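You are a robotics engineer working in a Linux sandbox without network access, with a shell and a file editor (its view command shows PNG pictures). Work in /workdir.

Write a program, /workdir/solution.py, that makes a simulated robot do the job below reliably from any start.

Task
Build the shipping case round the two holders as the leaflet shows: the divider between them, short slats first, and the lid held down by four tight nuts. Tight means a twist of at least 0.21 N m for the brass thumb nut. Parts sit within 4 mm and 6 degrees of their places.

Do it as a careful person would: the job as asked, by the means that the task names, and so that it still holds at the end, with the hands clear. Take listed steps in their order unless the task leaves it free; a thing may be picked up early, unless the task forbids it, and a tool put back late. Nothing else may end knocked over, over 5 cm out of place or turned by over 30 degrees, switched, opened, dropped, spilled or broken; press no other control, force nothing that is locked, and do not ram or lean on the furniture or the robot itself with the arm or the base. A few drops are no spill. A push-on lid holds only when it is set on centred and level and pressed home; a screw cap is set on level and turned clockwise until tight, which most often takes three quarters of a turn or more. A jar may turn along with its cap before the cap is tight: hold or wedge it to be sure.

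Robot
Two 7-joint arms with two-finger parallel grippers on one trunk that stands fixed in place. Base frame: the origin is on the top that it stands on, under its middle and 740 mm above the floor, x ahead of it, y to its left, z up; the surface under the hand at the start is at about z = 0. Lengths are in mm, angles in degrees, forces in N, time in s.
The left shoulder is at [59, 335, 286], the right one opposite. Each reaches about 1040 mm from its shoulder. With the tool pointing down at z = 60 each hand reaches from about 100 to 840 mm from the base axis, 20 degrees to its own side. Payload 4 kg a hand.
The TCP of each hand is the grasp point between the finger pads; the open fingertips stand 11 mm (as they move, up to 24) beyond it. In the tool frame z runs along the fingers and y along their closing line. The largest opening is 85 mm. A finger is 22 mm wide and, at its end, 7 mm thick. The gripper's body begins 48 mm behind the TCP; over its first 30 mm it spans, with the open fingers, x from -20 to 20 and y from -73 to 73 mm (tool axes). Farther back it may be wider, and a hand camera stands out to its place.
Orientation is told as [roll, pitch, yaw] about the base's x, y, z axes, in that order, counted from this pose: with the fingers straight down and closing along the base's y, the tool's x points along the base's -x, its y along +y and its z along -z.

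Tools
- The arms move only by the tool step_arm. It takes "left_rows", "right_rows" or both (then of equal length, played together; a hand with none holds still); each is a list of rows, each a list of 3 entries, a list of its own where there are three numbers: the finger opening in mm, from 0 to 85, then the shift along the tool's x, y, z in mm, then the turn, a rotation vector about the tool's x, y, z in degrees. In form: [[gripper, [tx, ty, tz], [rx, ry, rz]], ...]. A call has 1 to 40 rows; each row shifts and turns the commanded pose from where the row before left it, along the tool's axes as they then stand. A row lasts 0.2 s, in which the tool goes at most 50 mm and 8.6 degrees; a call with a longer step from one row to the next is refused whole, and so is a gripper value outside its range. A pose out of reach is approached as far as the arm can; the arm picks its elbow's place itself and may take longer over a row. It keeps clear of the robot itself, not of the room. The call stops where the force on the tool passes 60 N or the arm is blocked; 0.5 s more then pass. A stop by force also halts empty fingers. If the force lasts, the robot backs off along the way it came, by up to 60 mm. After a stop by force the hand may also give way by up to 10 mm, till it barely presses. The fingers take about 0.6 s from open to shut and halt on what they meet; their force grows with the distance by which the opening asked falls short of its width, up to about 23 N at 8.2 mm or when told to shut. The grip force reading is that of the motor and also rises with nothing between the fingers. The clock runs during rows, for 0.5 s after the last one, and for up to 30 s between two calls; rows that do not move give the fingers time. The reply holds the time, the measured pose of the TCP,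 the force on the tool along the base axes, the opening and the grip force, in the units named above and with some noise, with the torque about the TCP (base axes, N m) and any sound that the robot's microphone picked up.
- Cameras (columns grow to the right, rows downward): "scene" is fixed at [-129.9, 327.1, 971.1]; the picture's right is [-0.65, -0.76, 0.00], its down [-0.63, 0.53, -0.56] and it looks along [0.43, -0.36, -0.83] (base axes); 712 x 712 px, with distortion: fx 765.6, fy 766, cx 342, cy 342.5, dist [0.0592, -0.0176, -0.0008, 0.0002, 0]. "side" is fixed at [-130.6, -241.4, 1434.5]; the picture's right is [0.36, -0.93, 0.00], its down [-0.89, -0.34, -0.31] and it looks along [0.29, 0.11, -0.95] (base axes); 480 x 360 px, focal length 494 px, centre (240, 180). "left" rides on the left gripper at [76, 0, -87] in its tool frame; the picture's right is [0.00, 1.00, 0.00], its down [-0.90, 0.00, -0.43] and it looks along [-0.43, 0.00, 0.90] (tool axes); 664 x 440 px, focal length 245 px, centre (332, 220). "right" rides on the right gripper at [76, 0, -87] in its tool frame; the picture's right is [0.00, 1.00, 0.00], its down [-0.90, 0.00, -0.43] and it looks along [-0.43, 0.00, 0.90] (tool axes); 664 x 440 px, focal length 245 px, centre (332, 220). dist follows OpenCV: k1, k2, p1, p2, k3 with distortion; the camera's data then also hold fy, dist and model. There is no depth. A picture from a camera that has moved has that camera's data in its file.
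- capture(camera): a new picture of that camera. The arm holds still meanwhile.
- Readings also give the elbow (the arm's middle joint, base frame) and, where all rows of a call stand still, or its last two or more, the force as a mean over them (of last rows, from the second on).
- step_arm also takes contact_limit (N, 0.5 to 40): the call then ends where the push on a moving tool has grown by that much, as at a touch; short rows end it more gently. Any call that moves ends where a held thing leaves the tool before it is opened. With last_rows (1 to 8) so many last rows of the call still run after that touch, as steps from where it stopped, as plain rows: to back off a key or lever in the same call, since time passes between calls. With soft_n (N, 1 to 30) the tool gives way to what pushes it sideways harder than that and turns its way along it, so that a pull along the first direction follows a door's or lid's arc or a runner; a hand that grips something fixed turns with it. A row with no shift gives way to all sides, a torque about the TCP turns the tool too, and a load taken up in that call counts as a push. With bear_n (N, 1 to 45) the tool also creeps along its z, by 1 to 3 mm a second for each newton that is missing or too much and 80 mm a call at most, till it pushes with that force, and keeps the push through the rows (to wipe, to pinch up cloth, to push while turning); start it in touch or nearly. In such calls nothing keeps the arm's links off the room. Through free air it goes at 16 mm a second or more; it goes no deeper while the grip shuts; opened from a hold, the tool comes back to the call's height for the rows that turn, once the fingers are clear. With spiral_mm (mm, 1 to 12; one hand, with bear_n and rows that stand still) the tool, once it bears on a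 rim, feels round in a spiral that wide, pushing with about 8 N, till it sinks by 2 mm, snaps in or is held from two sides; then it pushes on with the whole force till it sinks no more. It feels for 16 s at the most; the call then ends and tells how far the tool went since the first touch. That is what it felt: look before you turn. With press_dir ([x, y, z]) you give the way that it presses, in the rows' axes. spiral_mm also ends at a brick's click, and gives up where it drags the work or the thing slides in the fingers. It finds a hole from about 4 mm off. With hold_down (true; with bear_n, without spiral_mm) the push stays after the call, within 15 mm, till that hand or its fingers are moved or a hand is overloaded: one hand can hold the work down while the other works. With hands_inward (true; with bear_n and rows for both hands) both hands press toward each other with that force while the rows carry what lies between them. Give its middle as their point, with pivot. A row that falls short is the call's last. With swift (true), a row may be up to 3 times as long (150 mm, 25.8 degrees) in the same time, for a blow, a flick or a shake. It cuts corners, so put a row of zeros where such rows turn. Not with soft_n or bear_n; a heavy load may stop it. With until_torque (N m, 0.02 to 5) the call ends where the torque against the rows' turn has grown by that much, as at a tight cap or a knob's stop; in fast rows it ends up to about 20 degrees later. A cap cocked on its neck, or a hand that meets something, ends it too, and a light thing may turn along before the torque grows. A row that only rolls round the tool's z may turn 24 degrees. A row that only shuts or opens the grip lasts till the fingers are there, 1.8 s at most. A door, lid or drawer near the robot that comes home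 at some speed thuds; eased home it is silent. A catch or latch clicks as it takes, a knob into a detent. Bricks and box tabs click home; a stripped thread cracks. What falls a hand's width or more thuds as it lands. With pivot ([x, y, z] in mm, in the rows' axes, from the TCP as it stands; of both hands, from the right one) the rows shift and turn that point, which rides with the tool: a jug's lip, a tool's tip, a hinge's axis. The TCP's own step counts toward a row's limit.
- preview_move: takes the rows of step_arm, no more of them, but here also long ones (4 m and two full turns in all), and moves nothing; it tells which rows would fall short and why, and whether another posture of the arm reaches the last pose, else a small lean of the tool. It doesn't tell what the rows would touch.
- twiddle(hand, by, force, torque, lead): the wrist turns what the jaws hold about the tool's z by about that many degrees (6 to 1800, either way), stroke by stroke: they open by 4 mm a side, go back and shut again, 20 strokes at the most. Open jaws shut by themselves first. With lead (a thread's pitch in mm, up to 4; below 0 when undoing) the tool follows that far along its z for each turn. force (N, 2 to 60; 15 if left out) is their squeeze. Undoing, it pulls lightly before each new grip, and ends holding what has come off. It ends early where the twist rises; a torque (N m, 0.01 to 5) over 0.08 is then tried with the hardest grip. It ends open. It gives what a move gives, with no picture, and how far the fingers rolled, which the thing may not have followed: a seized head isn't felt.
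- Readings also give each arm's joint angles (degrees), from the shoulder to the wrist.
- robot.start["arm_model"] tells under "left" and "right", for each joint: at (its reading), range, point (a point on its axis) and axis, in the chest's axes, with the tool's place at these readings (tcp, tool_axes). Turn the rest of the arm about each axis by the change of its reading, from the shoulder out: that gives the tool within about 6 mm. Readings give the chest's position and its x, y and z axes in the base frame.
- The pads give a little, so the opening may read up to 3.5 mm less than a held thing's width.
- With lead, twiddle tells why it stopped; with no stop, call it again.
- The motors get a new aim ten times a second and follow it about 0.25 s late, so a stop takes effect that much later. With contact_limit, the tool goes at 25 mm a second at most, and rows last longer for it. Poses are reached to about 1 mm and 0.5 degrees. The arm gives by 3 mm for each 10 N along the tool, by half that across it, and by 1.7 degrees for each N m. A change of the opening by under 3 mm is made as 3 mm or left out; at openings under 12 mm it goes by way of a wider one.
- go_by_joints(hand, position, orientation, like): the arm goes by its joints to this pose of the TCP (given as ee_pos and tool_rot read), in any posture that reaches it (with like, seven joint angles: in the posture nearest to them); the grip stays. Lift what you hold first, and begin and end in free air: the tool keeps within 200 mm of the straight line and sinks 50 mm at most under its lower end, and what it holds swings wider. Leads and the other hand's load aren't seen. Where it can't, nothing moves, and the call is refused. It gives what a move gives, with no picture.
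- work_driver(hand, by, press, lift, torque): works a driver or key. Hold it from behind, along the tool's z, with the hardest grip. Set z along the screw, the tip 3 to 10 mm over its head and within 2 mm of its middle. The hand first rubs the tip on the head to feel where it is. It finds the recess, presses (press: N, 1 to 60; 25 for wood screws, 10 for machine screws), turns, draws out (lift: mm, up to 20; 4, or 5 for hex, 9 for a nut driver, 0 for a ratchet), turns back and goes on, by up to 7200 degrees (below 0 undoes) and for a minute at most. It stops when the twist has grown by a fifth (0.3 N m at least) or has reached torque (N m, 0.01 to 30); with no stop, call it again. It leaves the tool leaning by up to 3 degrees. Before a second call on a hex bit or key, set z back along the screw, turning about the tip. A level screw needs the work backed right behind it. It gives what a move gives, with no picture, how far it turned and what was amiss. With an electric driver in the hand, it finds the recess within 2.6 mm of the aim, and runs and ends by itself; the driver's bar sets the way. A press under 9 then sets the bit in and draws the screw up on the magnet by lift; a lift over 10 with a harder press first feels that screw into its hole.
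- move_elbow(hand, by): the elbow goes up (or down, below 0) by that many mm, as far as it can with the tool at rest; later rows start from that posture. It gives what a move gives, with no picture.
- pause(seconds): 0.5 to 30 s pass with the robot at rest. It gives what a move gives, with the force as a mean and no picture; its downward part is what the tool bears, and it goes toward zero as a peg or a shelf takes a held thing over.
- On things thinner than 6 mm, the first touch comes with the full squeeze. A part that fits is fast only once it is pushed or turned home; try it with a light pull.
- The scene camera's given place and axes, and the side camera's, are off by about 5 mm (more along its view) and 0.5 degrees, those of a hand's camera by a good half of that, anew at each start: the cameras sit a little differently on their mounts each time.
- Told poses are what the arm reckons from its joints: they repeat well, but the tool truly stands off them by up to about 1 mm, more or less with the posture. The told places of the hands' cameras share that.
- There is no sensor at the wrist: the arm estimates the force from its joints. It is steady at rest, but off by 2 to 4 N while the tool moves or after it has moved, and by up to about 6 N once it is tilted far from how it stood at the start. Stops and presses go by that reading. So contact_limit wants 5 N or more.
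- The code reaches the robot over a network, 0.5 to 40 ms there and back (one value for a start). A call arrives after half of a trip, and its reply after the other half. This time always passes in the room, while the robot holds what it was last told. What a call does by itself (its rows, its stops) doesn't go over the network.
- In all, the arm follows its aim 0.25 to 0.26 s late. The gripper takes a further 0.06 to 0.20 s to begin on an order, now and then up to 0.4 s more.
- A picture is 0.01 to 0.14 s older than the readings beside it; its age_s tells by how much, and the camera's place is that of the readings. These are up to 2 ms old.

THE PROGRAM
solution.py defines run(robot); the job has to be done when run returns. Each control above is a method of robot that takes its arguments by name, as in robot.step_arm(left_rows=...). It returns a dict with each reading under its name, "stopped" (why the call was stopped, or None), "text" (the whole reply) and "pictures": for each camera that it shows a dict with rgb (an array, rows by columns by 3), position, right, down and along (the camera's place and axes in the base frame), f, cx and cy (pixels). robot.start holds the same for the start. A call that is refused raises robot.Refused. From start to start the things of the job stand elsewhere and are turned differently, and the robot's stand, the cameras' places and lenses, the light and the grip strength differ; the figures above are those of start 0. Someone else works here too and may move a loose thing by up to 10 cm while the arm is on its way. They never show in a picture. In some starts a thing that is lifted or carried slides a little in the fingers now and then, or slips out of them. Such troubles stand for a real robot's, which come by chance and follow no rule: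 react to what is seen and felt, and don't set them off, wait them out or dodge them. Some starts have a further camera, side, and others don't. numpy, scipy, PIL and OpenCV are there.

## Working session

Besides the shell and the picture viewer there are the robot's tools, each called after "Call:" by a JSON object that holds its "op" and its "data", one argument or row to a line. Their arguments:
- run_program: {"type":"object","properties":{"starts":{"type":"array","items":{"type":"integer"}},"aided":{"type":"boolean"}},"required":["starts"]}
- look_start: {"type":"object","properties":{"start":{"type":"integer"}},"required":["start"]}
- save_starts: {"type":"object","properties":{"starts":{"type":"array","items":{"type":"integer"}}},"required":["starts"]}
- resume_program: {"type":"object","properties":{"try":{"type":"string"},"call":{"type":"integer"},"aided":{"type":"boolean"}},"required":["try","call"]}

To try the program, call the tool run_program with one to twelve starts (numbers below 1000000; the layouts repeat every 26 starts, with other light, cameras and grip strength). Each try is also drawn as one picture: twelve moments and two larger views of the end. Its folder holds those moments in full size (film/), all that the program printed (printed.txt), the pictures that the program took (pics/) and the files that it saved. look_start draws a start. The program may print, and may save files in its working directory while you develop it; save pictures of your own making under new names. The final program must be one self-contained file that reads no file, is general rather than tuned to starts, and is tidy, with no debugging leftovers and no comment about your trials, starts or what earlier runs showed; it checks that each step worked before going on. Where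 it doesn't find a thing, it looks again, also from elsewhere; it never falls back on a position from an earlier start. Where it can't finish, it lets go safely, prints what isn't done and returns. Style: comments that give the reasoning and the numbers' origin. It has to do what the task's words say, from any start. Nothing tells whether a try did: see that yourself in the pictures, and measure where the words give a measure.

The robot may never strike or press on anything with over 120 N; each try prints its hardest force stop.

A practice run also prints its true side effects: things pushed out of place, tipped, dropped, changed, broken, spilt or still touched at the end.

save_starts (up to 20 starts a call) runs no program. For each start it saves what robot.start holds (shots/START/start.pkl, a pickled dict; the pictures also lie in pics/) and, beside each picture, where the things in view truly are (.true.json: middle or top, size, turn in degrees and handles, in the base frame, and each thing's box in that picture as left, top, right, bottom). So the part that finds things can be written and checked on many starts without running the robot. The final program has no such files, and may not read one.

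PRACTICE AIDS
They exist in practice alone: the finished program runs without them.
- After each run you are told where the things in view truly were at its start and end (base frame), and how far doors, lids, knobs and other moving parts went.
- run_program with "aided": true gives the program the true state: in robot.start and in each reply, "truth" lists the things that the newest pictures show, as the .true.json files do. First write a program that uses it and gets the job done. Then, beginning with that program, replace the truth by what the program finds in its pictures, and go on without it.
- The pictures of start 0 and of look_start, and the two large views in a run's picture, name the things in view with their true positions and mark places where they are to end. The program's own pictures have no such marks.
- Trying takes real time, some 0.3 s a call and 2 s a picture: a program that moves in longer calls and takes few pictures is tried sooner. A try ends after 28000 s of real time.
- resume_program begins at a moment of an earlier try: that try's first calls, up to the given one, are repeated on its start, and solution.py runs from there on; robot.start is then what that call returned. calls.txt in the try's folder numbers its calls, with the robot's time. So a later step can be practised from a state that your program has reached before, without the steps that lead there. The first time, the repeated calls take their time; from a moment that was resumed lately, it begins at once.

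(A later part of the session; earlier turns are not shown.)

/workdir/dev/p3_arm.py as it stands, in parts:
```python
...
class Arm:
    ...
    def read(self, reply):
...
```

```bash
cd /workdir && cat dev/p3_arm.py
```

```text
# ---------------------------------------------------------------- moving

DOWN = pose(pitch=180)                  # the tool's axes at roll, pitch and yaw zero
UPPER_ARM, FOREARM, WRIST = 421.0, 314.0, 310.0     # from the arm model; the last one ends at the TCP
UPRIGHT = 280                           # with the wrist this far out from the shoulder the upper arm is upright
TRAVEL_Z = ROD_TOP + 18                 # nothing on the table is taller than the rods
TOUCH = 8                               # N; the force reading is off by up to 4 N in motion


def lean_and_yaw(tool):
    """The tool's turn from straight down as a lean about a level axis (x, y) and then a yaw.
    Unlike roll and pitch, this stays well defined when the tool lies level."""
    x, y, z = (tool @ DOWN)[2, :3]
    lean = unit([y, -x, 0]) * np.degrees(np.arccos(np.clip(z, -1, 1)))
    level = tool @ DOWN @ twist(np.r_[0, 0, 0, -lean])
    return np.r_[lean[:2], np.degrees(np.arctan2(level[1, 0], level[0, 0]))]


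class Trouble(Exception):
    """A step didn't go as planned. It may be tried again after a new look."""


class Arm:
    """One hand: where it is, what it holds, and how to move it and look with it."""

    def __init__(self, robot, name):
        self.robot, self.name, self.side = robot, name, 1 if name == "left" else -1
        start = robot.start
        self.shoulder = np.add(start["chest position"], start["arm_model"][name]["point"][1])
        self.grip, self.idle_twist = float(np.clip(start[name + "_grip_width"], 0, 85)), 0.0
        self.read(start)
        self.holder = inverse(self.tool) @ camera_pose(start["pictures"][name])
        self.mount, self.calibrated = np.zeros(6), False
        self.load = None                # the part in the fingers, with its pose in the tool frame
        self.slipped_at = None          # where a part fell from them that hasn't been found yet
        self.keep_out = joined()        # the solids that stand higher than the rods

    def read(self, reply):
        self.tool = pose(*reply[self.name + "_ee_pos"], *reply[self.name + "_tool_rot"]) @ DOWN
        self.opening, self.joints = reply[self.name + "_grip_width"], reply[self.name + "_joint angles"]
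        # The twist against a clockwise turn. Its zero wanders, so it is averaged while the fingers are open.
        reading = -float(np.dot(reply[self.name + "_moment"], self.tool[:3, 2]))
        if self.grip > 0:
            self.idle_twist += (reading - self.idle_twist) / 5
        self.twist = reading - self.idle_twist

    def look(self):
        """A picture is up to 0.14 s older than the camera's told place, so the arm is left to settle first."""
        self.read(self.robot.pause(seconds=0.5))
        picture = self.robot.capture(camera=self.name)["pictures"][self.name]
        return View(picture, self.holder, self.mount, self.opening, self.load.solids() if self.load else ())

    # ---- what the arm can reach

    def middle_yaw(self, tool):
        """The middle of the last joint's range lies 140 degrees round from the arm's own direction."""
        x, y, _ = carry(tool, -WRIST * Z) - self.shoulder
        return np.degrees(np.arctan2(y, x)) + 140 * self.side

    def yaw(self, tool):
        """The tool's yaw, counted within that range, so that no move winds past the joint's stop."""
        middle = self.middle_yaw(tool)
        return middle + (lean_and_yaw(tool)[2] - middle + 180) % 360 - 180

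    def polar(self, tool):
        """The wrist's distance and bearing from the shoulder, seen from above; the TCP's height;
        and the tool's lean and yaw."""
        x, y, _ = carry(tool, -WRIST * Z) - self.shoulder
        return np.r_[np.hypot(x, y), np.degrees(np.arctan2(y, x)), tool[2, 3], lean_and_yaw(tool)[:2], self.yaw(tool)]

    def from_polar(self, distance, bearing, z, roll, pitch, yaw):
        tool = pose(z=z, yaw=yaw) @ twist([0, 0, 0, roll, pitch, 0]) @ DOWN
        wrist = self.shoulder + carry(pose(yaw=bearing), distance * X)
        return shifted(tool, (wrist + WRIST * tool[:3, 2]) * (1, 1, 0))

    def strain(self, tool):
        """How near the pose is to the joints' limits; it is in reach below 1. The elbow's range
        keeps the wrist 243 to 734 mm from the shoulder, and the wrist bends by up to 117 degrees."""
        line = carry(tool, -WRIST * Z) - self.shoulder
        length, out = np.linalg.norm(line), unit(line)
        cosine = np.clip((FOREARM ** 2 + length ** 2 - UPPER_ARM ** 2) / (2 * FOREARM * length), -1, 1)
        forearm = out * cosine - unit(Z - out[2] * out) * np.sqrt(1 - cosine ** 2)
        bend = np.degrees(np.arccos(forearm @ tool[:3, 2]))
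        return max(abs(length - 488) / 236, bend / 112, abs(self.yaw(tool) - self.middle_yaw(tool)) / 176)

    def bulk(self):
        """Points on the hand and its load, in the tool frame."""
        points = hand_points(round(self.opening))
        if self.load is None:
            return points
        shape = self.load.shape
        return np.vstack([points, carry(self.load.pose, np.vstack([shape.feet, shape.edges[::3, :3]]))])

    def aloft(self, tool):
        """The pose raised until fingers and load clear everything on the table."""
        return shifted(tool, max(TRAVEL_Z - carry(tool, self.bulk())[:, 2].min(), 0) * Z)

    # ---- rows

    def between(self, start, end, shares):
        """Poses on the way from start to end, on an arc round the shoulder."""
        a, b = self.polar(start), self.polar(end)
        return [self.from_polar(*(a + share * (b - a))) for share in shares]

    def rows(self, way, step):
        """Rows along the poses, of at most step mm and 8.2 degrees (the limits are 50 and 8.6), with
        a half step at each end for a gentle start and stop."""
        rows = []
        for start, end in itertools.pairwise(way):
            marks = self.between(start, end, np.arange(9) / 8)
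            eighths = [untwist(inverse(a) @ b) for a, b in itertools.pairwise(marks)]
            count = int(np.ceil(8 * (np.linalg.norm(np.reshape(eighths, (8, 2, 3)), axis=2) / (step, 8.2)).max()))
            shares = [0, 1] if count < 2 else np.clip((np.arange(count + 2) - 0.5) / count, 0, 1)
            for a, b in itertools.pairwise(self.between(start, end, shares)):
                row = untwist(inverse(a) @ b)
                rows.append([self.grip, row[:3].tolist(), row[3:].tolist()])
        return rows

    def send(self, rows, **options):
        for first in range(0, len(rows), 40):
            reply = self.robot.step_arm(**{self.name + "_rows": rows[first:first + 40]}, **options)
            self.read(reply)
            if self.load and self.opening < self.load.shape.width - 4:
                name, self.load, self.slipped_at = self.load.shape.name, None, self.tool[:2, 3]
                raise Trouble(f"the {name} slipped out of the fingers")
            if reply["stopped"]:
                return reply["stopped"]
        return None

    def play(self, rows, **options):
        """Plays the rows; gives the reason if the tool didn't get to their end. Rows are always
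        counted from the measured pose, so the joints' lag doesn't add up from move to move."""
        aim = functools.reduce(np.matmul, (twist(np.r_[shift, turn]) for _, shift, turn in rows), self.tool)
        stopped = self.send(rows, **options)
        miss = untwist(inverse(aim) @ self.tool)
        if stopped or (np.linalg.norm(miss[:3]) < 10 and np.linalg.norm(miss[3:]) < 3):
            return stopped
        self.send(self.rows([aim, self.tool], 47))      # only a stop calls the commanded pose back by itself
        return "out of reach"

    # ---- moves

    def move(self, *targets):
        """Through free air; slowly with a nut, which would roll far if it were thrown."""
        stopped = self.play(self.rows([self.tool, *targets], 20 if self.load and self.load.shape in NUT_SHAPES else 47))
        if stopped:
            raise Trouble(f"the {self.name} hand didn't get where it was sent: {stopped}")

    def feel(self, target, force=TOUCH):
        """Slowly toward the target; True if a touch ended the move."""
        return self.play(self.rows([self.tool, target], 5), contact_limit=force) is not None

        self.grip = float(opening)
        self.play([[self.grip, [0, 0, 0], [0, 0, 0]]])

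    def roll(self, turn, lead=0.0, **options):
        """Turns the tool about its own z, following a thread of that lead; True if it was stopped."""
        count = int(abs(turn) // 23.9) + 1
        return self.play([[self.grip, [0, 0, lead * turn / 360 / count], [0, 0, turn / count]]] * count,
                         **options) is not None

    def route(self, start, end):
        """The way between two raised poses. A turn made with the upper arm upright winds the shoulder up,
        and swings the load against the arm's column. So wide turns are made farther out, if there is room."""
        a, b = self.polar(start), self.polar(end)
        ways = [[start, end]] if np.abs(a - b)[[1, 5]].max() < 30 else []
        for distance, lift in itertools.product(UPRIGHT + np.array([150, 100, 50]), (0, 70, 140)):
            farther = [self.from_polar(max(p[0], distance), p[1], p[2] + lift, *p[3:]) for p in (a, b)]
            ways.append([start, *farther, end])
        bulk = self.bulk()

        def room(tools):
            points = np.vstack([carry(tool, bulk) for tool in tools])
            return (min(clearance(points, self.keep_out), points[:, 2].min() - TRAVEL_Z + 35, 30)
                    - 300 * max(max(map(self.strain, tools)) - 1, 0))

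        enough, rooms = room([start, end]) - 3, []
        for way in ways:
            legs = itertools.pairwise(way)
            rooms.append(room([tool for leg in legs for tool in self.between(*leg, np.arange(16) / 16)]))
            if rooms[-1] > enough:
                break
        return ways[np.argmax(rooms)]

    def travel(self, target):
        """Up, across and down to the target."""
        if self.wound_up():
            self.unwind()
        way = [self.tool, *self.route(self.aloft(self.tool), self.aloft(target)), target]
        self.move(*(a for before, a in itertools.pairwise(way[:-1]) if differ(a, before) and differ(a, target)), target)

    def park(self):
        """To its own side, clear of where the other hand works."""
        rest = pose(420, 500 * self.side, 300, yaw=40 * self.side) @ DOWN
        if apart(self.tool, rest) > 30:
            self.travel(rest)

    # ---- the posture

    def last_joint(self, tool):
        """About where the last joint stands at that pose in the usual posture."""
        return 20 - self.side * (self.yaw(tool) - self.middle_yaw(tool))

    def wound_up(self):
        """The arm picks its own elbow, and may come to stand with its shoulder turned half round, or
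        with its wrist on the far side of the last joint's stop."""
        first, second, third, *_, last = self.joints
        return second < -15 or max(abs(first), abs(third)) > 145 or abs(last - self.last_joint(self.tool)) > 180

    def unwind(self):
        """Back to the usual posture. With the upper arm upright the first and third joints turn about
        the same line, so there they can be turned back without the hand swinging far."""
        _, bearing, *_, yaw = self.polar(self.tool)
        self.play(self.rows([self.tool, self.aloft(self.tool), self.from_polar(330, bearing, 430, 0, 0, yaw)], 47))
        target = self.from_polar(350, bearing, 430, 0, 0, bearing + 90 * self.side)
        try:
            self.read(self.robot.move_elbow(hand=self.name, by=100))
            self.read(self.robot.go_by_joints(
                hand=self.name, position=target[:3, 3].tolist(), orientation=angles(target @ DOWN).tolist(),
                like=[float(-bearing * self.side), 5, 0, 80, 0, 95, float(self.last_joint(target))]))
        except self.robot.Refused as refusal:
            print(f"The {self.name} arm keeps its posture: {refusal}")
```

```bash
cd /workdir && cp -r dev dev_bak38 && cat dev/lg && grep -n "TROUBLE" runs/038_start130/log.txt | head -3 && awk '/put_in/{f=1} f{print; n++} n>42{exit}' runs/038_start130/log.txt | cut -c1-260
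```

```text
#!/bin/bash
# lg RUN_START PATTERN BEFORE AFTER [max]
r=${1%_*}; s=${1#*_}
grep -m ${5:-99} -B$3 -A$4 -- "$2" /workdir/runs/$(printf %03d $r)_start$s/log.txt | sed -E "s/ M \[[^]]*\]//; s/step_arm //; s/'(left|right)_rows': //; s/'contact_limit': /cl/; s/; the commanded pose.*//; s/ r[0-9.]+ / /" | cut -c1-${W:-210}
44:!! TROUBLE the divider slipped out of the fingers
69:!! TROUBLE no divider can be had
102:!! TROUBLE no divider can be had
== call 38 real 159s: put_in, 24 steps left, next divider
   plan 0.0s cost 1.6 left divider  (466.5 182.0 5.7 | 0.1 -0.0 76.3) tool (466.7 181.8 143.7 | 0.1 -0.0 76.3) w6 o26 
#39 t85.3 r18.3 step_arm left {'left_rows': 11} [466.7, 181.9, 228.5] [-0.4, 0.2, 76.0] F [-2.1, -3.2, -0.3] M [0.53, -0.38, 0.07] w 26.0 g0 q [2, 23, -25, 95, 10, 64, 74]  
   fit0 divider  [41] (466.9 182.1 5.9 | 0.0 -0.1 75.9) moved [0.3, -0.2, -0.1, 0.0, -0.1, -0.4] s1.00
#42 t87.1 r0.6 step_arm left {'left_rows': 1} [466.6, 181.3, 185.9] [0.3, 0.0, 75.9] F [-0.6, -1.4, -1.6] M [0.19, -0.07, -0.07] w 26.0 g0 q [3, 26, -24, 99, 12, 58, 72]  
   fit1 divider  [44] (467.0 182.2 6.0 | 0.0 -0.1 76.0) moved [0.2, -0.0, -0.0, 0.0, -0.1, 0.1] s1.00
   fit2 divider  [41, 44] (466.9 182.3 5.8 | 0.1 -0.1 76.0) moved [0.2, 0.1, -0.2, 0.1, -0.1, 0.0] s1.00
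#45 t90.7 r1.6 step_arm left {'left_rows': 10, 'contact_limit': 8} [466.9, 182.5, 143.3] [0.3, 0.0, 75.9] F [0.0, -1.0, -0.6] M [0.21, 0.05, 0.12] w 26.0 g0 q [4, 30, -23, 102, 14, 51, 71]  
   fit3 divider  [47, 44] (467.0 182.4 6.0 | 0.1 -0.2 76.0) moved [0.3, 0.1, -0.0, 0.1, -0.2, -0.0] s0.99
#48 t93.3 r2.3 step_arm left {'left_rows': 1} [467.1, 182.5, 143.6] [0.2, 0.0, 75.9] F [0.1, -1.0, -0.6] M [0.21, 0.04, 0.11] w 6.0 g24 q [4, 30, -23, 102, 14, 51, 71]  
#49 t94.9 r2.6 step_arm left {'left_rows': 6} [466.6, 183.0, 321.3] [0.1, 0.0, 75.9] F [1.4, -2.9, -0.2] M [0.49, 0.28, -0.02] w 0.0 g20 q [1, 19, -26, 83, 8, 80, 76] stopped in row 5 (left hand): the held thing left the tool; the commanded pose is now the mea
!! TROUBLE the divider slipped out of the fingers
#50 t96.0 r0.7 step_arm left {'left_rows': 1} [466.7, 182.9, 321.1] [0.2, 0.0, 75.9] F [0.7, -3.1, 0.0] M [0.53, 0.19, -0.02] w 10.0 g0 q [1, 19, -26, 83, 8, 80, 76]  
== call 50 real 190s: survey, 24 steps left, next divider
#51 t99.0 r1.9 step_arm left {'left_rows': 12} [391.2, 478.3, 270.2] [-0.2, 24.9, 9.8] F [-0.7, -2.2, -0.6] M [0.26, -0.18, -0.1] w 84.8 g0 q [-42, 32, -35, 82, 16, 97, 176]  
#54 t102.4 r1.8 step_arm left {'left_rows': 9} [491.8, 408.5, 320.2] [-0.2, 15.1, 70.2] F [-1.7, -1.5, -1.5] M [0.15, -0.19, 0.03] w 84.8 g0 q [-34, 26, -24, 74, -2, 89, 121]  
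#57 t106.9 r2.2 step_arm left {'left_rows': 14} [410.3, 438.2, 290.5] [-0.1, -0.3, 149.9] F [0.6, 1.3, 0.2] M [-0.17, -0.02, 0.04] w 84.8 g0 q [-22, 10, -6, 99, 1, 72, 46]  
#60 t109.8 r1.2 step_arm left {'left_rows': 6} [402.0, 257.7, 260.4] [-0.1, 10.4, 130.1] F [1.0, -1.7, -0.7] M [0.38, 0.2, 0.03] w 84.8 g0 q [-10, 4, -17, 113, -7, 56, 47]  
#63 t115.1 r4.2 step_arm left {'left_rows': 18} [321.4, 178.2, 270.1] [-0.1, 19.9, 60.2] F [-0.5, -1.8, 0.5] M [0.4, -0.09, -0.04] w 84.8 g0 q [-25, 8, -40, 111, -15, 69, 111]  
#66 t119.3 r3.8 step_arm left {'left_rows': 13} [470.1, 137.3, 329.7] [0.1, 20.2, -0.2] F [-1.7, -2.6, 0.3] M [0.41, -0.23, -0.21] w 84.8 g0 q [1, 41, -46, 57, 16, 108, 140]  
#69 t123.0 r2.6 step_arm left {'left_rows': 10} [354.9, 238.7, 308.9] [0.3, -0.2, -32.0] F [1.2, -1.1, -1.3] M [0.18, 0.18, 0.09] w 84.8 g0 q [-53, 25, -96, 104, 26, 80, 163]  
#72 t127.8 r2.9 step_arm left {'left_rows': 16} [351.4, 148.8, 309.8] [-0.4, 0.1, 28.3] F [1.4, -0.2, -1.1] M [0.13, 0.17, -0.02] w 84.8 g0 q [-23, 14, -66, 99, 13, 75, 106]  
#75 t131.9 r2.1 step_arm left {'left_rows': 12} [428.2, 101.0, 310.3] [-0.2, -0.2, 88.0] F [-0.2, 0.4, 0.2] M [-0.03, 0.02, 0.03] w 84.8 g0 q [3, 23, -43, 84, 16, 79, 46]  
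#78 t135.3 r2.6 step_arm left {'left_rows': 9} [507.2, 144.3, 309.6] [0.1, -0.1, 148.2] F [0.4, 0.0, -0.2] M [0.0, 0.01, 0.1] w 84.8 g0 q [6, 27, -28, 74, 12, 82, -1]  
#81 t138.8 r2.8 step_arm left {'left_rows': 9} [510.7, 234.1, 310.7] [0.4, -0.1, -151.7] F [-0.5, -2.6, -1.0] M [0.48, -0.18, 0.1] w 84.8 g0 q [3, 22, -13, 79, 4, 79, -44]  
#84 t142.9 r2.7 step_arm left {'left_rows': 12} [433.9, 280.9, 309.4] [0.1, 0.0, -91.9] F [-0.4, -0.8, -1.7] M [0.24, -0.05, 0.0] w 84.8 g0 q [7, 10, 0, 95, 0, 75, -96]  
   case (404.4 -109.2 -0.8 | 0.0 0.1 -0.0) s0.75
   detect holder 0.5s
   detect divider 0.1s
   detect lid 0.3s (218.7 -140.4 -1.7 | -0.0 -0.1 89.6)s0.95
   detect short slat 1.2s
   detect long slat 1.3s (267.5 67.5 -0.8 | 0.5 -0.0 3.3)s0.92 (318.7 362.9 0.5 | -0.0 -0.0 21.1)s0.90 (285.4 115.3 -0.6 | 0.4 0.0 3.8)s0.88 (285.6 276.8 0.2 | 0.1 -0.0 2.9)s0.87
   detect nut 0.3s (526.9 219.1 -0.4 | 0.0 -0.0 0.0)s0.93 (572.5 265.2 0.2 | 0.0 -0.0 -0.0)s0.87
   astray divider 6.0s (469.0 195.1 26.9 | -88.0 0.9 76.0)s0.83
   astray long slat 4.3s (267.0 225.0 -0.5 | 2.6 0.2 -5.3)s0.90 (286.9 174.6 -0.6 | -1.8 -0.1 -177.2)s0.88
== call 86 real 267s: put_in, 24 steps left, next divider
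!! TROUBLE no divider can be had
== call 86 real 267s: survey, 24 steps left, next divider
#87 t178.2 r23.0 step_arm left {'left_rows': 33} [401.9, 446.4, 270.4] [0.2, 25.1, 10.0] F [-0.5, -4.0, -1.8] M [0.61, -0.08, -0.32] w 84.8 g0 q [-45, 36, -50, 81, 21, 99, 164]  
#90 t181.6 r2.1 step_arm left {'left_rows': 9} [501.6, 376.1, 320.9] [-0.2, 15.2, 70.0] F [-0.3, -0.5, -2.4] M [0.03, 0.11, 0.0] w 84.8 g0 q [-37, 29, -38, 74, 3, 88, 112]  
#93 t186.1 r3.8 step_arm left {'left_rows': 14} [420.4, 405.9, 290.1] [-0.3, -0.1, 149.9] F [0.0, -1.5, -1.0] M [0.32, 0.07, 0.02] w 84.8 g0 q [-26, 10, -17, 99, 4, 71, 38]  
#96 t188.8 r1.2 step_arm left {'left_rows': 5} [412.0, 226.4, 259.9] [0.2, 10.1, 130.2] F [-0.2, -0.8, -1.7] M [0.08, -0.02, 0.08] w 84.8 g0 q [-14, 7, -28, 110, -3, 56, 38]  
#99 t194.0 r3.4 step_arm left {'left_rows': 17} [331.9, 145.3, 269.7] [-0.2, 19.9, 60.0] F [0.8, -0.8, -1.2] M [0.14, 0.04, -0.13] w 84.8 g0 q [-32, 15, -58, 108, -8, 66, 98]  
```

View /workdir/runs/038_start130/film.png

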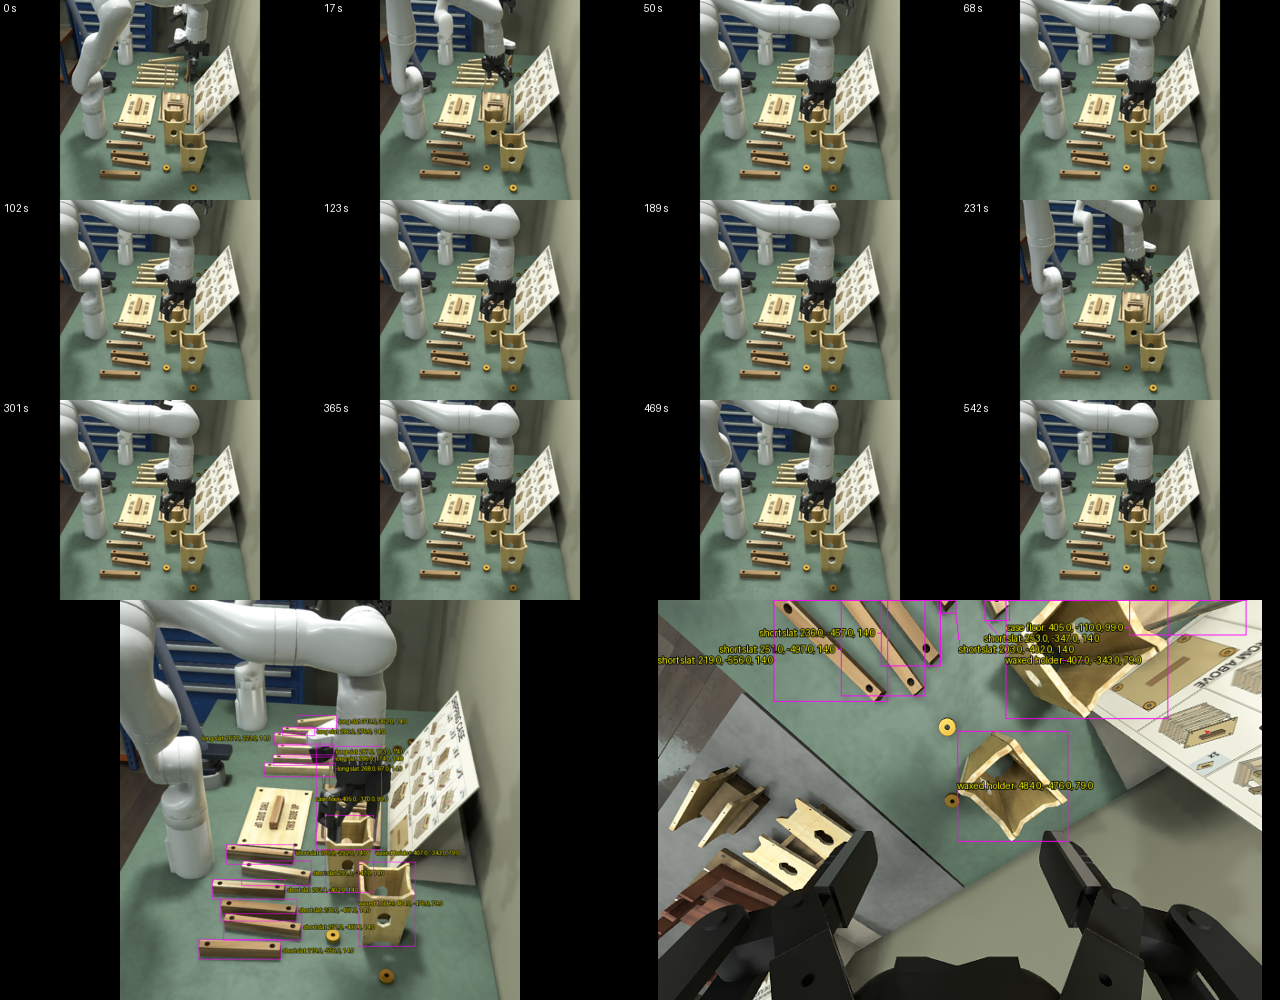

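```bash
cd /workdir && for r in 032 033 034 035 036 037 038; do for d in runs/${r}_start*; do n=$(grep -c "slipped out" $d/printed.txt); [ $n -gt 0 ] && echo "$d: $(grep -o 'the [a-z ]* slipped' $d/printed.txt | sed 's/the //; s/ slipped//' | tr '\n' ',')"; done; done; echo; ls -d runs/03[2-8]_* | wc -l; grep -l "divider slipped" runs/*/printed.txt; grep -l "holder slipped" runs/*/printed.txt
```

```text
runs/032_start37: short slat,
runs/033_start31: divider,
runs/036_start100: divider,nut,nut,
runs/036_start104: short slat,
runs/036_start105: nut,nut,nut,nut,
runs/036_start109: long slat,
runs/037_start115: short slat,short slat,short slat,
runs/037_start119: long slat,lid,
runs/037_start121: short slat,nut,nut,nut,
runs/037_start122: long slat,nut,
runs/038_start126: long slat,long slat,
runs/038_start130: divider,
runs/038_start131: nut,nut,
runs/038_start132: short slat,short slat,
runs/038_start134: nut,
runs/038_start135: long slat,

44
runs/021_start2/printed.txt
runs/033_start31/printed.txt
runs/036_start100/printed.txt
runs/038_start130/printed.txt
runs/024_start0/printed.txt
runs/024_start1/printed.txt
runs/024_start4/printed.txt
runs/024_start5/printed.txt
runs/029_start43/printed.txt
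```

```bash
cd /workdir && W=230 dev/lg 38_126 "slipped out" 12 1 2; echo ......; W=230 dev/lg 38_126 "met something" 9 0 3; grep "plan " runs/038_start126/log.txt | tail -8 | cut -c1-200
```

```text
== call 346 real 672s: put_in, 14 steps left, next long slat
   plan 0.2s cost 1.7 left long slat  (311.4 336.1 0.2 | -0.0 0.1 -179.9) tool (316.0 336.1 29.9 | 0.0 19.9 0.1) w18 o24 
#347 t470.3 left {15} [316.5, 336.4, 245.0] [0.2, 19.9, 0.2] F [0.1, 0.2, -1.7] w 23.1 g0 q [-53, 33, -78, 107, 23, 86, 146]  
   fit218 long slat  [349] (311.4 335.8 -0.7 | 0.0 -0.0 -179.8) moved [-0.0, 0.2, -0.7, 0.0, -0.0, 0.1] s1.00
#350 t472.9 left {5} [315.2, 335.5, 70.5] [0.2, 20.2, 0.1] F [0.3, 0.8, -1.1] w 23.1 g0 q [-40, 50, -60, 120, 42, 62, 133]  
   fit219 long slat  [352] (311.3 335.7 -0.8 | 0.0 0.1 -179.9) moved [0.1, 0.1, -0.8, 0.0, 0.1, -0.1] s1.00
   fit220 long slat  [349, 352] (311.4 335.7 -0.9 | 0.0 0.1 -179.9) moved [-0.1, -0.1, -0.9, 0.0, 0.1, 0.0] s1.00
#353 t476.5 left {10, cl8} [316.2, 335.4, 29.6] [-0.4, 20.0, -0.1] F [0.1, 0.4, -1.7] w 22.8 g0 q [-38, 54, -55, 122, 47, 56, 130]  
   fit221 long slat  [355, 352] (311.0 335.6 -1.4 | 0.0 0.1 -179.9) moved [0.4, 0.1, -1.4, 0.0, 0.1, -0.0] s0.99
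#356 t478.2 left {1, cl8} [316.7, 335.4, 27.5] [-0.3, 20.0, -0.1] F [1.1, 0.4, -1.4] w 22.8 g0 q [-38, 54, -55, 122, 48, 56, 130]  
#357 t479.2 left {1} [316.7, 335.4, 27.5] [0.2, 20.2, 0.1] F [0.3, 0.6, -0.7] w 18.0 g30 q [-37, 54, -55, 121, 47, 56, 130]  
#358 t480.5 left {7} [315.3, 336.1, 159.6] [0.1, 19.6, 0.1] F [0.2, 1.0, -1.9] w 0.0 g24 q [-47, 40, -70, 115, 31, 73, 140] stopped in row 5 (left hand): the held thing left the tool
!! TROUBLE the long slat slipped out of the fingers
#359 t481.4 left {1} [315.3, 336.1, 159.3] [0.1, 19.6, 0.1] F [-0.1, 0.8, -1.6] w 9.9 g0 q [-47, 40, -70, 115, 31, 73, 140]  
--
   detect nut 0.4s (434.5 497.9 0.5 | 0.0 -0.0 0.0)s0.91 (570.5 301.0 0.1 | 0.0 -0.0 -0.0)s0.88
== call 396 real 760s: put_in, 14 steps left, next long slat
   plan 0.2s cost 2.4 left long slat  (268.0 510.6 1.0 | -0.4 0.2 172.0) tool (267.8 510.4 28.4 | -0.4 0.2 172.0) w18 o38 
#397 t556.1 left {26} [267.8, 509.7, 228.6] [-0.1, 0.0, 172.1] F [0.6, 0.1, 0.2] w 38.4 g0 q [-77, 3, -37, 120, 2, 58, 47]  
   fit222 long slat  [399] (267.2 510.2 -0.5 | -0.0 0.0 172.1) moved [0.6, 0.4, -0.5, -0.0, 0.0, 0.1] s1.00
#400 t558.8 left {5} [267.0, 509.5, 68.3] [0.1, 0.2, 172.0] F [1.0, -0.7, -1.1] w 38.4 g0 q [-61, 26, -25, 136, 28, 23, 20]  
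   fit223 long slat  [402] (267.2 510.3 -0.8 | -0.0 -0.1 172.1) moved [-0.0, -0.2, -0.8, -0.0, -0.1, -0.0] s1.00
   fit224 long slat  [399, 402] (267.2 510.3 -0.8 | -0.0 -0.1 172.1) moved [0.0, 0.1, -0.8, -0.0, -0.1, 0.0] s0.99
#403 t562.4 left {10, cl8} [267.2, 510.8, 26.7] [0.0, 0.2, 172.1] F [0.8, 1.2, -0.1] w 38.4 g0 q [-52, 32, -14, 138, 35, 12, 14]  
   fit225 long slat  [405, 402] (267.5 510.3 -1.3 | -0.0 -0.3 172.1) moved [-0.3, -0.1, -1.3, -0.0, -0.3, -0.0] s1.00
#406 t564.5 left {1} [267.3, 510.8, 26.5] [0.2, -0.1, 172.0] F [1.5, 1.0, 0.0] w 18.0 g30 q [-52, 32, -14, 138, 34, 13, 14]  
#407 t566.0 left {7} [267.4, 510.5, 167.1] [0.0, 0.0, 172.0] F [1.3, -1.0, -0.7] w 0.0 g24 q [-75, 11, -38, 127, 10, 45, 38] stopped in row 5 (left hand): the held thing left the tool
!! TROUBLE the long slat slipped out of the fingers
#408 t567.3 left {1} [267.5, 510.5, 167.2] [0.1, 0.0, 172.0] F [1.3, -0.7, -0.3] w 9.9 g0 q [-75, 11, -38, 127, 10, 45, 38]  
......
== call 554 real 1040s: put_in, 11 steps left, next long slat
   plan 0.1s cost 7.4 left long slat  (299.7 372.6 0.1 | 0.0 -0.1 0.1) tool (302.0 372.6 29.0 | 0.0 9.9 0.1) w18 o24 
#555 t798.5 right {24} [419.2, -500.5, 298.7] [0.0, 0.2, -39.9] F [0.2, -2.3, 1.4] w 26.1 g0 q [-65, 21, -54, 92, 17, 76, 148]  
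#556 t801.4 left {12} [302.2, 372.8, 243.1] [0.2, 9.7, 0.1] F [1.3, 1.1, -1.7] w 23.1 g0 q [-75, 28, -91, 115, 25, 77, 153]  
   fit286 long slat  [558] (299.6 372.7 -0.4 | -0.0 0.0 0.1) moved [-0.1, 0.1, -0.4, -0.0, 0.0, 0.0] s1.00
#559 t804.0 left {5} [301.8, 372.3, 70.6] [0.0, 10.1, 0.0] F [0.9, 0.1, -0.9] w 23.1 g0 q [-51, 43, -62, 131, 49, 50, 133]  
   fit287 long slat  [561] (299.9 372.0 -0.8 | -0.0 -0.1 0.0) moved [0.3, -0.7, -0.8, -0.0, -0.1, -0.0] s0.97
   fit288 long slat  [558, 561] (299.8 372.3 -0.8 | 0.0 -0.1 0.1) moved [-0.0, 0.3, -0.8, 0.0, -0.1, 0.0] s0.93
#562 t807.1 left {10, cl8} [302.0, 372.0, 46.0] [0.0, 9.9, 0.0] F [0.5, -0.5, 0.1] w 23.1 g0 q [-48, 45, -57, 132, 55, 46, 129] stopped in row 8 (left hand): the force on the tool changed by as much as was asked
!! TROUBLE the fingers met something on the way to the long slat
--
   detect nut 0.1s (434.6 498.0 0.3 | 0.0 0.0 -0.0)s0.94 (570.7 300.7 0.2 | 0.0 -0.0 -0.0)s0.90
== call 581 real 1082s: put_in, 11 steps left, next long slat
   plan 0.1s cost 7.2 left long slat  (310.3 343.0 0.1 | 0.3 -0.1 0.1) tool (312.5 342.8 29.0 | 0.3 9.9 0.1) w18 o24 
#582 t844.8 left {8} [313.4, 343.2, 228.0] [-0.1, 9.6, 0.0] F [0.0, 0.4, -2.0] w 23.7 g0 q [-64, 38, -95, 116, 32, 79, 136]  
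   fit289 long slat  [584] (310.2 342.8 -0.7 | -0.0 0.0 0.0) moved [-0.1, -0.1, -0.7, -0.0, 0.0, -0.0] s1.00
#585 t847.5 left {5} [312.1, 342.5, 70.3] [-0.1, 10.1, 0.0] F [-0.6, -1.1, -0.4] w 23.7 g0 q [-48, 50, -70, 130, 54, 57, 121]  
   fit290 long slat  [587] (310.3 342.4 -0.5 | -0.0 -0.1 0.1) moved [0.0, -0.4, -0.5, -0.0, -0.1, 0.0] s1.00
   fit291 long slat  [584, 587] (310.3 342.5 -0.6 | -0.0 -0.1 0.1) moved [0.0, 0.2, -0.6, -0.0, -0.1, -0.0] s0.99
#588 t850.7 left {10, cl8} [313.2, 342.4, 46.1] [0.0, 10.0, 0.0] F [0.2, -0.9, -2.3] w 23.7 g0 q [-46, 52, -66, 131, 59, 54, 118] stopped in row 8 (left hand): the force on the tool changed by as much as was asked
!! TROUBLE the fingers met something on the way to the long slat
--
== call 626 real 1179s: put_in, 11 steps left, next long slat
   plan 0.4s cost 7.1 left long slat  (299.9 372.6 0.1 | -0.2 -0.1 0.0) tool (274.5 372.7 29.8 | -0.2 19.9 -0.1) w18 o24 
#627 t925.7 right {11} [419.7, -500.1, 300.5] [-0.1, -0.2, -39.9] F [0.7, -2.0, 1.3] w 85.2 g0 q [-69, 24, -64, 91, 22, 78, 143]  
#628 t928.8 left {12} [273.9, 373.7, 230.9] [0.3, 20.0, 0.1] F [-0.2, -0.5, -1.4] w 24.3 g0 q [-65, 43, -94, 114, 31, 90, 137]  
   fit292 long slat  [630] (299.8 372.5 -0.4 | 0.0 0.0 -0.0) moved [-0.1, -0.1, -0.4, 0.0, 0.0, -0.1] s1.00
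#631 t931.3 left {5} [273.5, 372.2, 71.4] [0.3, 20.3, 0.0] F [1.1, -0.7, -0.8] w 24.3 g0 q [-53, 57, -73, 127, 51, 69, 125]  
   fit293 long slat  [633] (300.0 371.8 -0.5 | -0.0 -0.0 -0.1) moved [0.2, -0.7, -0.5, -0.0, -0.0, -0.1] s0.78
   fit294 long slat  [630, 633] (299.9 372.4 -0.6 | 0.0 -0.0 0.0) moved [-0.1, 0.6, -0.6, 0.0, -0.0, 0.1] s0.86
#634 t934.5 left {10, cl8} [274.8, 371.9, 46.3] [-0.3, 19.9, -0.1] F [0.1, -2.4, 0.3] w 24.3 g0 q [-52, 60, -70, 128, 55, 66, 124] stopped in row 8 (left hand): the force on the tool changed by as much as was asked
!! TROUBLE the fingers met something on the way to the long slat
   plan 0.1s cost 3.0 right short slat  (225.7 -423.5 0.1 | 0.1 -0.2 21.2) tool (232.8 -420.8 29.5 | 0.1 33.8 21.2) w18 o38 
   plan 0.1s cost 7.4 left long slat  (299.7 372.6 0.1 | 0.0 -0.1 0.1) tool (302.0 372.6 29.0 | 0.0 9.9 0.1) w18 o24 
   plan 0.1s cost 7.2 left long slat  (310.3 343.0 0.1 | 0.3 -0.1 0.1) tool (312.5 342.8 29.0 | 0.3 9.9 0.1) w18 o24 
   plan 0.4s cost 7.1 left long slat  (299.9 372.6 0.1 | -0.2 -0.1 0.0) tool (274.5 372.7 29.8 | -0.2 19.9 -0.1) w18 o24 
   plan 8.1s cost 7.1 left long slat  (310.3 343.0 0.0 | 0.2 -0.2 0.1) tool (419.7 343.0 38.5 | -0.2 -14.8 -179.9) w18 o24 MEET (420.0 114.5 342.1 | -0.0 -18.1 -90.0)(420.0 -0.0 340.0 | 0.0 16.9 -90.0
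   plan 7.8s cost 7.4 left long slat  (299.9 372.6 0.1 | -0.1 -0.1 0.1) tool (332.1 372.7 29.1 | -0.1 9.9 0.1) w18 o24 
   plan 7.4s cost 7.4 left long slat  (310.3 343.0 0.2 | 0.1 -0.2 0.0) tool (342.5 342.9 29.3 | 0.1 9.8 0.1) w18 o24 
   plan 7.3s cost 7.8 left long slat  (310.2 343.1 0.0 | 0.3 -0.2 0.1) tool (284.8 343.0 29.6 | 0.3 19.8 0.2) w18 o24 
```

```bash
cd /workdir && cat > tmp/slips.py <<'E'
import glob,re
for f in sorted(glob.glob('runs/0*/log.txt')):
    r=int(f[5:8])
    if r in (24,29) : continue
    L=open(f).read().split('\n')
    for i,l in enumerate(L):
        if l.startswith('!! TROUBLE') and 'slipped' in l:
            j=i-1
            calls=[]
            while j>0 and 'plan' not in L[j] and '== call' not in L[j] or (j>0 and 'insert' in L[j]):
                if L[j].startswith('#'): calls.append(L[j])
                j-=1
            def g(c):
                m=re.search(r't([\d.]+) .*?\} \[([^\]]*)\].* w ([\d.]+) g(\d+)',c); return m and (float(m[1]),[round(float(x)) for x in m[2].split(',')],float(m[3]),int(m[4]))
            cs=[g(c) for c in calls if g(c)]
            held=[c for c in cs if c[3]>8]
            if held: print(f[5:-8],l[15:26],'from',held[-1][1],'at',held[0][1],'call',len(held)-1)
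E
python3 tmp/slips.py | tail -50; for r in 21_2 33_31 36_100; do echo $r; dev/lg $r "divider slipped" 0 30 1 | grep -i "divider" | cut -c1-200; done
```

```text
023_start9 holder slip from [430, -104, 139] at [431, -104, 357] call 1
023_start9 long slat s from [310, 277, 29] at [417, 198, 316] call 2
023_start9 short slat  from [282, -291, 31] at [427, 46, 256] call 2
023_start9 long slat s from [261, 326, 29] at [417, 198, 314] call 2
025_start17 long slat s from [306, 471, 29] at [382, 390, 265] call 2
025_start2 long slat s from [268, 289, 28] at [268, 289, 168] call 1
025_start2 short slat  from [269, -373, 29] at [269, -373, 141] call 1
025_start2 long slat s from [259, 550, 25] at [465, 475, 263] call 2
025_start2 lid slipped from [200, 104, 36] at [199, 104, 255] call 1
025_start20 short slat  from [363, -400, 29] at [363, -401, 141] call 1
025_start22 nut slipped from [428, -452, 28] at [428, -452, 245] call 1
025_start22 nut slipped from [434, 498, 27] at [434, 498, 119] call 1
025_start22 nut slipped from [435, 497, 28] at [436, 498, 129] call 1
025_start7 short slat  from [206, -291, 29] at [206, -290, 141] call 1
025_start7 nut slipped from [403, -381, 28] at [403, -380, 149] call 1
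028_start22 short slat  from [261, -156, 30] at [261, -156, 132] call 1
028_start22 short slat  from [244, -209, 29] at [244, -209, 179] call 1
028_start25 short slat  from [291, -451, 29] at [442, -331, 252] call 2
028_start25 nut slipped from [591, 219, 27] at [514, 62, 251] call 2
032_start37 short slat  from [298, -542, 27] at [299, -542, 164] call 2
033_start31 divider sli from [478, 255, 143] at [478, 255, 300] call 1
036_start100 divider sli from [481, 317, 144] at [481, 317, 355] call 1
036_start100 nut slipped from [572, 300, 28] at [571, 300, 177] call 1
036_start100 nut slipped from [371, 500, 28] at [470, 464, 246] call 4
036_start104 short slat  from [210, -401, 30] at [210, -402, 160] call 1
036_start105 nut slipped from [369, -391, 27] at [370, -252, 67] call 1
036_start105 nut slipped from [406, -271, 22] at [405, -273, 86] call 1
036_start105 nut slipped from [369, -424, 28] at [421, -510, 73] call 3
036_start105 nut slipped from [391, -534, 22] at [370, -456, 189] call 4
036_start109 long slat s from [292, 438, 28] at [291, 438, 248] call 1
037_start115 short slat  from [218, -302, 30] at [218, -302, 208] call 1
037_start115 short slat  from [299, -543, 27] at [299, -541, 187] call 1
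037_start115 short slat  from [272, -501, 30] at [272, -500, 151] call 1
037_start119 long slat s from [307, 277, 29] at [329, -101, 257] call 4
037_start119 lid slipped from [193, -124, 37] at [286, -71, 267] call 2
037_start121 short slat  from [361, -376, 26] at [361, -376, 157] call 1
037_start121 nut slipped from [492, 425, 27] at [410, 426, 66] call 1
037_start121 nut slipped from [575, 485, 27] at [550, 486, 67] call 1
037_start121 nut slipped from [574, 484, 27] at [537, 484, 67] call 1
037_start122 long slat s from [304, 124, 28] at [304, 124, 199] call 1
037_start122 nut slipped from [378, -564, 26] at [378, -335, 239] call 1
038_start126 long slat s from [317, 335, 28] at [315, 336, 160] call 1
038_start126 long slat s from [267, 511, 26] at [267, 510, 167] call 1
038_start130 divider sli from [467, 182, 144] at [467, 183, 321] call 1
038_start131 nut slipped from [487, 388, 26] at [398, 293, 67] call 1
038_start131 nut slipped from [426, 481, 23] at [426, 481, 77] call 1
038_start132 short slat  from [258, -193, 30] at [412, -13, 248] call 3
038_start132 short slat  from [270, -375, 30] at [269, -375, 238] call 1
038_start134 nut slipped from [548, -416, 28] at [423, -244, 249] call 2
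038_start135 long slat s from [263, 277, 28] at [262, 277, 189] call 1
21_2
!! TROUBLE the divider slipped out of the fingers
== call 38 real 120s: survey, 24 steps left, next divider
   detect divider 0.4s
== call 50 real 151s: put_in, 24 steps left, next divider
!! TROUBLE no divider can be had
== call 50 real 151s: survey, 24 steps left, next divider
   detect divider 0.5s
== call 62 real 189s: survey, 24 steps left, next divider
33_31
!! TROUBLE the divider slipped out of the fingers
== call 35 real 62s: survey, 7 steps left, next divider
   detect divider 0.1s
   astray divider 5.1s (478.5 256.6 26.8 | -88.2 -1.5 69.3)s0.79
== call 59 real 108s: put_in, 7 steps left, next divider
!! TROUBLE no divider can be had
== call 59 real 108s: survey, 7 steps left, next divider
36_100
!! TROUBLE the divider slipped out of the fingers
== call 53 real 236s: survey, 20 steps left, next divider
   detect divider 0.3s (476.7 302.0 5.9 | 0.0 -0.1 71.8)s0.94
== call 89 real 309s: put_in, 20 steps left, next divider
   plan 0.0s cost 1.5 left divider  (476.7 302.0 5.9 | 0.0 -0.1 71.8) tool (476.7 301.8 143.9 | 0.0 -0.1 71.8) w6 o26 
   fit4 divider  [92] (477.1 302.1 5.8 | -0.1 -0.1 71.6) moved [0.3, -0.4, -0.2, -0.1, -0.1, -0.2] s1.00
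   fit5 divider  [95] (477.1 302.1 5.7 | -0.1 -0.1 71.6) moved [0.1, -0.0, -0.3, -0.1, -0.1, -0.1] s0.96
   fit6 divider  [92, 95] (477.1 302.2 5.7 | -0.1 -0.1 71.6) moved [0.3, -0.1, -0.3, -0.1, -0.1, 0.0] s0.97
   fit7 divider  [98, 95] (476.9 302.3 5.9 | -0.0 -0.1 71.7) moved [0.2, 0.2, -0.1, -0.0, -0.1, 0.0] s0.97
```

```bash
cd /workdir && cat dev/build.py; ls dev tmp | tr '\n' ' '; cat dev/ed.py; cat dev/lab.py | head -60; ls pics | head
```

```text
"""build.py [final | debug [RUN CALL] [exp=FILE]]"""
import sys, pickle, base64, glob
d='/workdir/dev/'
src=''.join(open(d+f).read() for f in ('p1_geometry.py','p2_vision.py','p3_arm.py','p4_job.py'))
args=[a for a in sys.argv[1:] if '=' not in a]; opts=dict(a.split('=') for a in sys.argv[1:] if '=' in a)
if args and args[0]=='debug':
    tail=open(d+'tail.py').read()
    if len(args)>2:
        S=pickle.load(open(glob.glob('/workdir/runs/%03d_start%s/log.pkl'%(int(args[1].partition('_')[0]),args[1].partition('_')[2] or '*'))[0],'rb'))['states']; n=int(args[2])
        tail=tail.replace('_RESUME = None','_RESUME = %r'%base64.b64encode(pickle.dumps((n,S[n]))))
    if 'exp' in opts: tail=tail.replace('#EXPERIMENT',''.join(open(d+f).read() for f in opts['exp'].split(',')))
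    src+=tail
open('/workdir/solution.py','w').write(src)
compile(src,'solution.py','exec'); print(len(src.split('\n')),'lines')
dev: base.py build.py cal1.py cal2.py dropper.py e1.py e2.py e3.py e4.py e5.py e6.py e7.py e8.py e9.py ed.py fallen.py geo.py he0.pkl lab.py ld0.py lg meas.py meas2.py mont.py new1.py nonuts.py p1_geometry.py p2_vision.py p3_arm.py p4_job.py t1.py t10.py t2.py t3.py t4.py t5.py t6.py t7.py t8.py t9.py tail.py  tmp: a.jpg a.png a.txt a0.jpg a18.jpg a2.jpg a28.jpg a39.jpg a40.jpg a42.jpg b.jpg b.png b.txt c1.py c2.py c3.py c4.py d1.py d2.py d39.py d42.py e1.py ed1.py ed2.py h1.py h2.py h3.py h4.py k1.py k1a.txt k1b.txt k2.py m0.jpg m1.jpg m2.jpg n1.py n2.py n3.py n4.py n5.py n6.py o1 o1.txt o2 o2.txt palm.py s1.py slips.py t3.txt t6.txt tips.py tips2.py tq.py tq2.py v1.py x.py y.py class Ed:
    def __init__(s,p): s.p='/workdir/dev/'+p; s.s=open(s.p).read()
    def sub(s,a,b):
        assert s.s.count(a)==1,(s.s.count(a),a); s.s=s.s.replace(a,b); return s
    def between(s,a,b,new):
        i=s.s.index(a); j=s.s.index(b,i) if b else len(s.s); s.s=s.s[:i]+new+s.s[j:]; return s
    def save(s): open(s.p,'w').write(s.s)
"""offline helpers: R=Run(8); R.view(id), R.show([fit numbers])"""
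import pickle,glob,json,sys,time
exec(''.join(open('/workdir/dev/'+f).read() for f in ('p1_geometry.py','p2_vision.py','p3_arm.py','p4_job.py')))
np.set_printoptions(suppress=True,precision=2,linewidth=200)
SH={s.name:s for s in list(globals().values()) if isinstance(s,Shape)}
SH.update(nut1=NUT_SHAPES[1],nut2=NUT_SHAPES[2])
def fmt(T): return "(%.1f %.1f %.1f | %.1f %.1f %.1f)" % (*T[:3, 3], *angles(T))
class Run:
    def __init__(s,n):
        n,_,st=str(n).partition('_'); s.dir=glob.glob(f'/workdir/runs/{int(n):03d}_start'+(st or '*'))[0]; d=pickle.load(open(s.dir+'/log.pkl','rb'))
        s.fits,s.states=d['fits'],d['states']; s.views={v['id']:v for v in d['views']}
        s.mounts={}
        for v in d['views']: s.mounts[v['hand']]=v['mount']
        s.files=sorted(glob.glob(s.dir+'/pics/*.png'),key=lambda f:int(f.split('/')[-1].split('_')[0]))
        s.files=[f for f in s.files if not f.split('/')[-1].startswith('000')][-len(s.views):]
        s.file=dict(zip(sorted(s.views),s.files))
    def view(s,i,mount=None):
        v=s.views[i]; T=v['told']
        pic=dict(rgb=cv2.imread(s.file[i])[...,::-1],f=245.,cx=332.,cy=220.,position=T[:3,3],right=T[:3,0],down=T[:3,1],along=T[:3,2])
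        w=View(pic,v['holder'],s.mounts[v['hand']] if mount is None else mount,v['opening'],v['load']); w.id=i; w.rgb=pic['rgb']; return w
    def fit_views(s,k):
        f=s.fits[k]; return [s.view(i).in_hand() if f['in_hand'] else s.view(i) for i in f['views']]
    def refit(s,k,**kw):
        f=s.fits[k]; return fit(SH[f['shape']],f['guess'],s.fit_views(k),*f['a'],**{**f['k'],**kw})
    def draw(s,k,which=-1,size=660,part=None):
        f=s.fits[k]; solids=f['k'].get('solids',f['a'][1] if len(f['a'])>1 else ())
        return overlay(s.fit_views(k)[which],SH[f['shape']],f['pose'] if part is None else part.pose,solids,size,'fit%d'%k)
def overlay(v,shape,T,solids=(),size=660,tag=''):
    rows=usable_edges(v,shape.edges,T,solids)
    if not len(rows): return cv2.resize(v.rgb[...,::-1],(size,size))
    _,px,n=trace(v,rows,T); off,st=find_steps(v,px,n,1.5)
    c=(px.min(0)+px.max(0))/2; h=max((px.max(0)-px.min(0)).max()/2+15,40); z=size/2/h
    M=np.array([[z,0,size/2-z*c[0]],[0,z,size/2-z*c[1]]]); im=cv2.warpAffine(np.ascontiguousarray(v.rgb[...,::-1]),M,(size,size),flags=cv2.INTER_CUBIC)
    for p,o,t in zip(px,off,st):
        q=M@np.r_[p,1]; cv2.circle(im,tuple(int(a*16) for a in q),24,(0,255,0) if t>5 and abs(o)<.7 else (0,0,255) if t>5 else (255,0,0),-1,cv2.LINE_AA,4)
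    cv2.putText(im,'%s v%d'%(tag,v.id),(5,20),0,.6,(0,255,255),2); return im
def sheet(ims,n=3,out='/workdir/tmp/a.jpg'):
    ims=list(ims)
    while len(ims)%n: ims.append(ims[0]*0)
    cv2.imwrite(out,np.vstack([np.hstack(ims[i:i+n]) for i in range(0,len(ims),n)]))
if __name__=='__main__':
    R=Run(sys.argv[1])
    if sys.argv[2]=='v':
        ims=[]
        for i in map(int,sys.argv[3:]):
            im=cv2.imread(R.file[i]); cv2.putText(im,str(i),(5,25),0,.8,(0,0,255),2); ims.append(im)
        sheet(ims,min(3,len(ims)) if len(ims)!=4 else 2)
    else: sheet([R.draw(*map(int,k.split(':'))) for k in sys.argv[2:]],min(3,len(sys.argv)-2))
```

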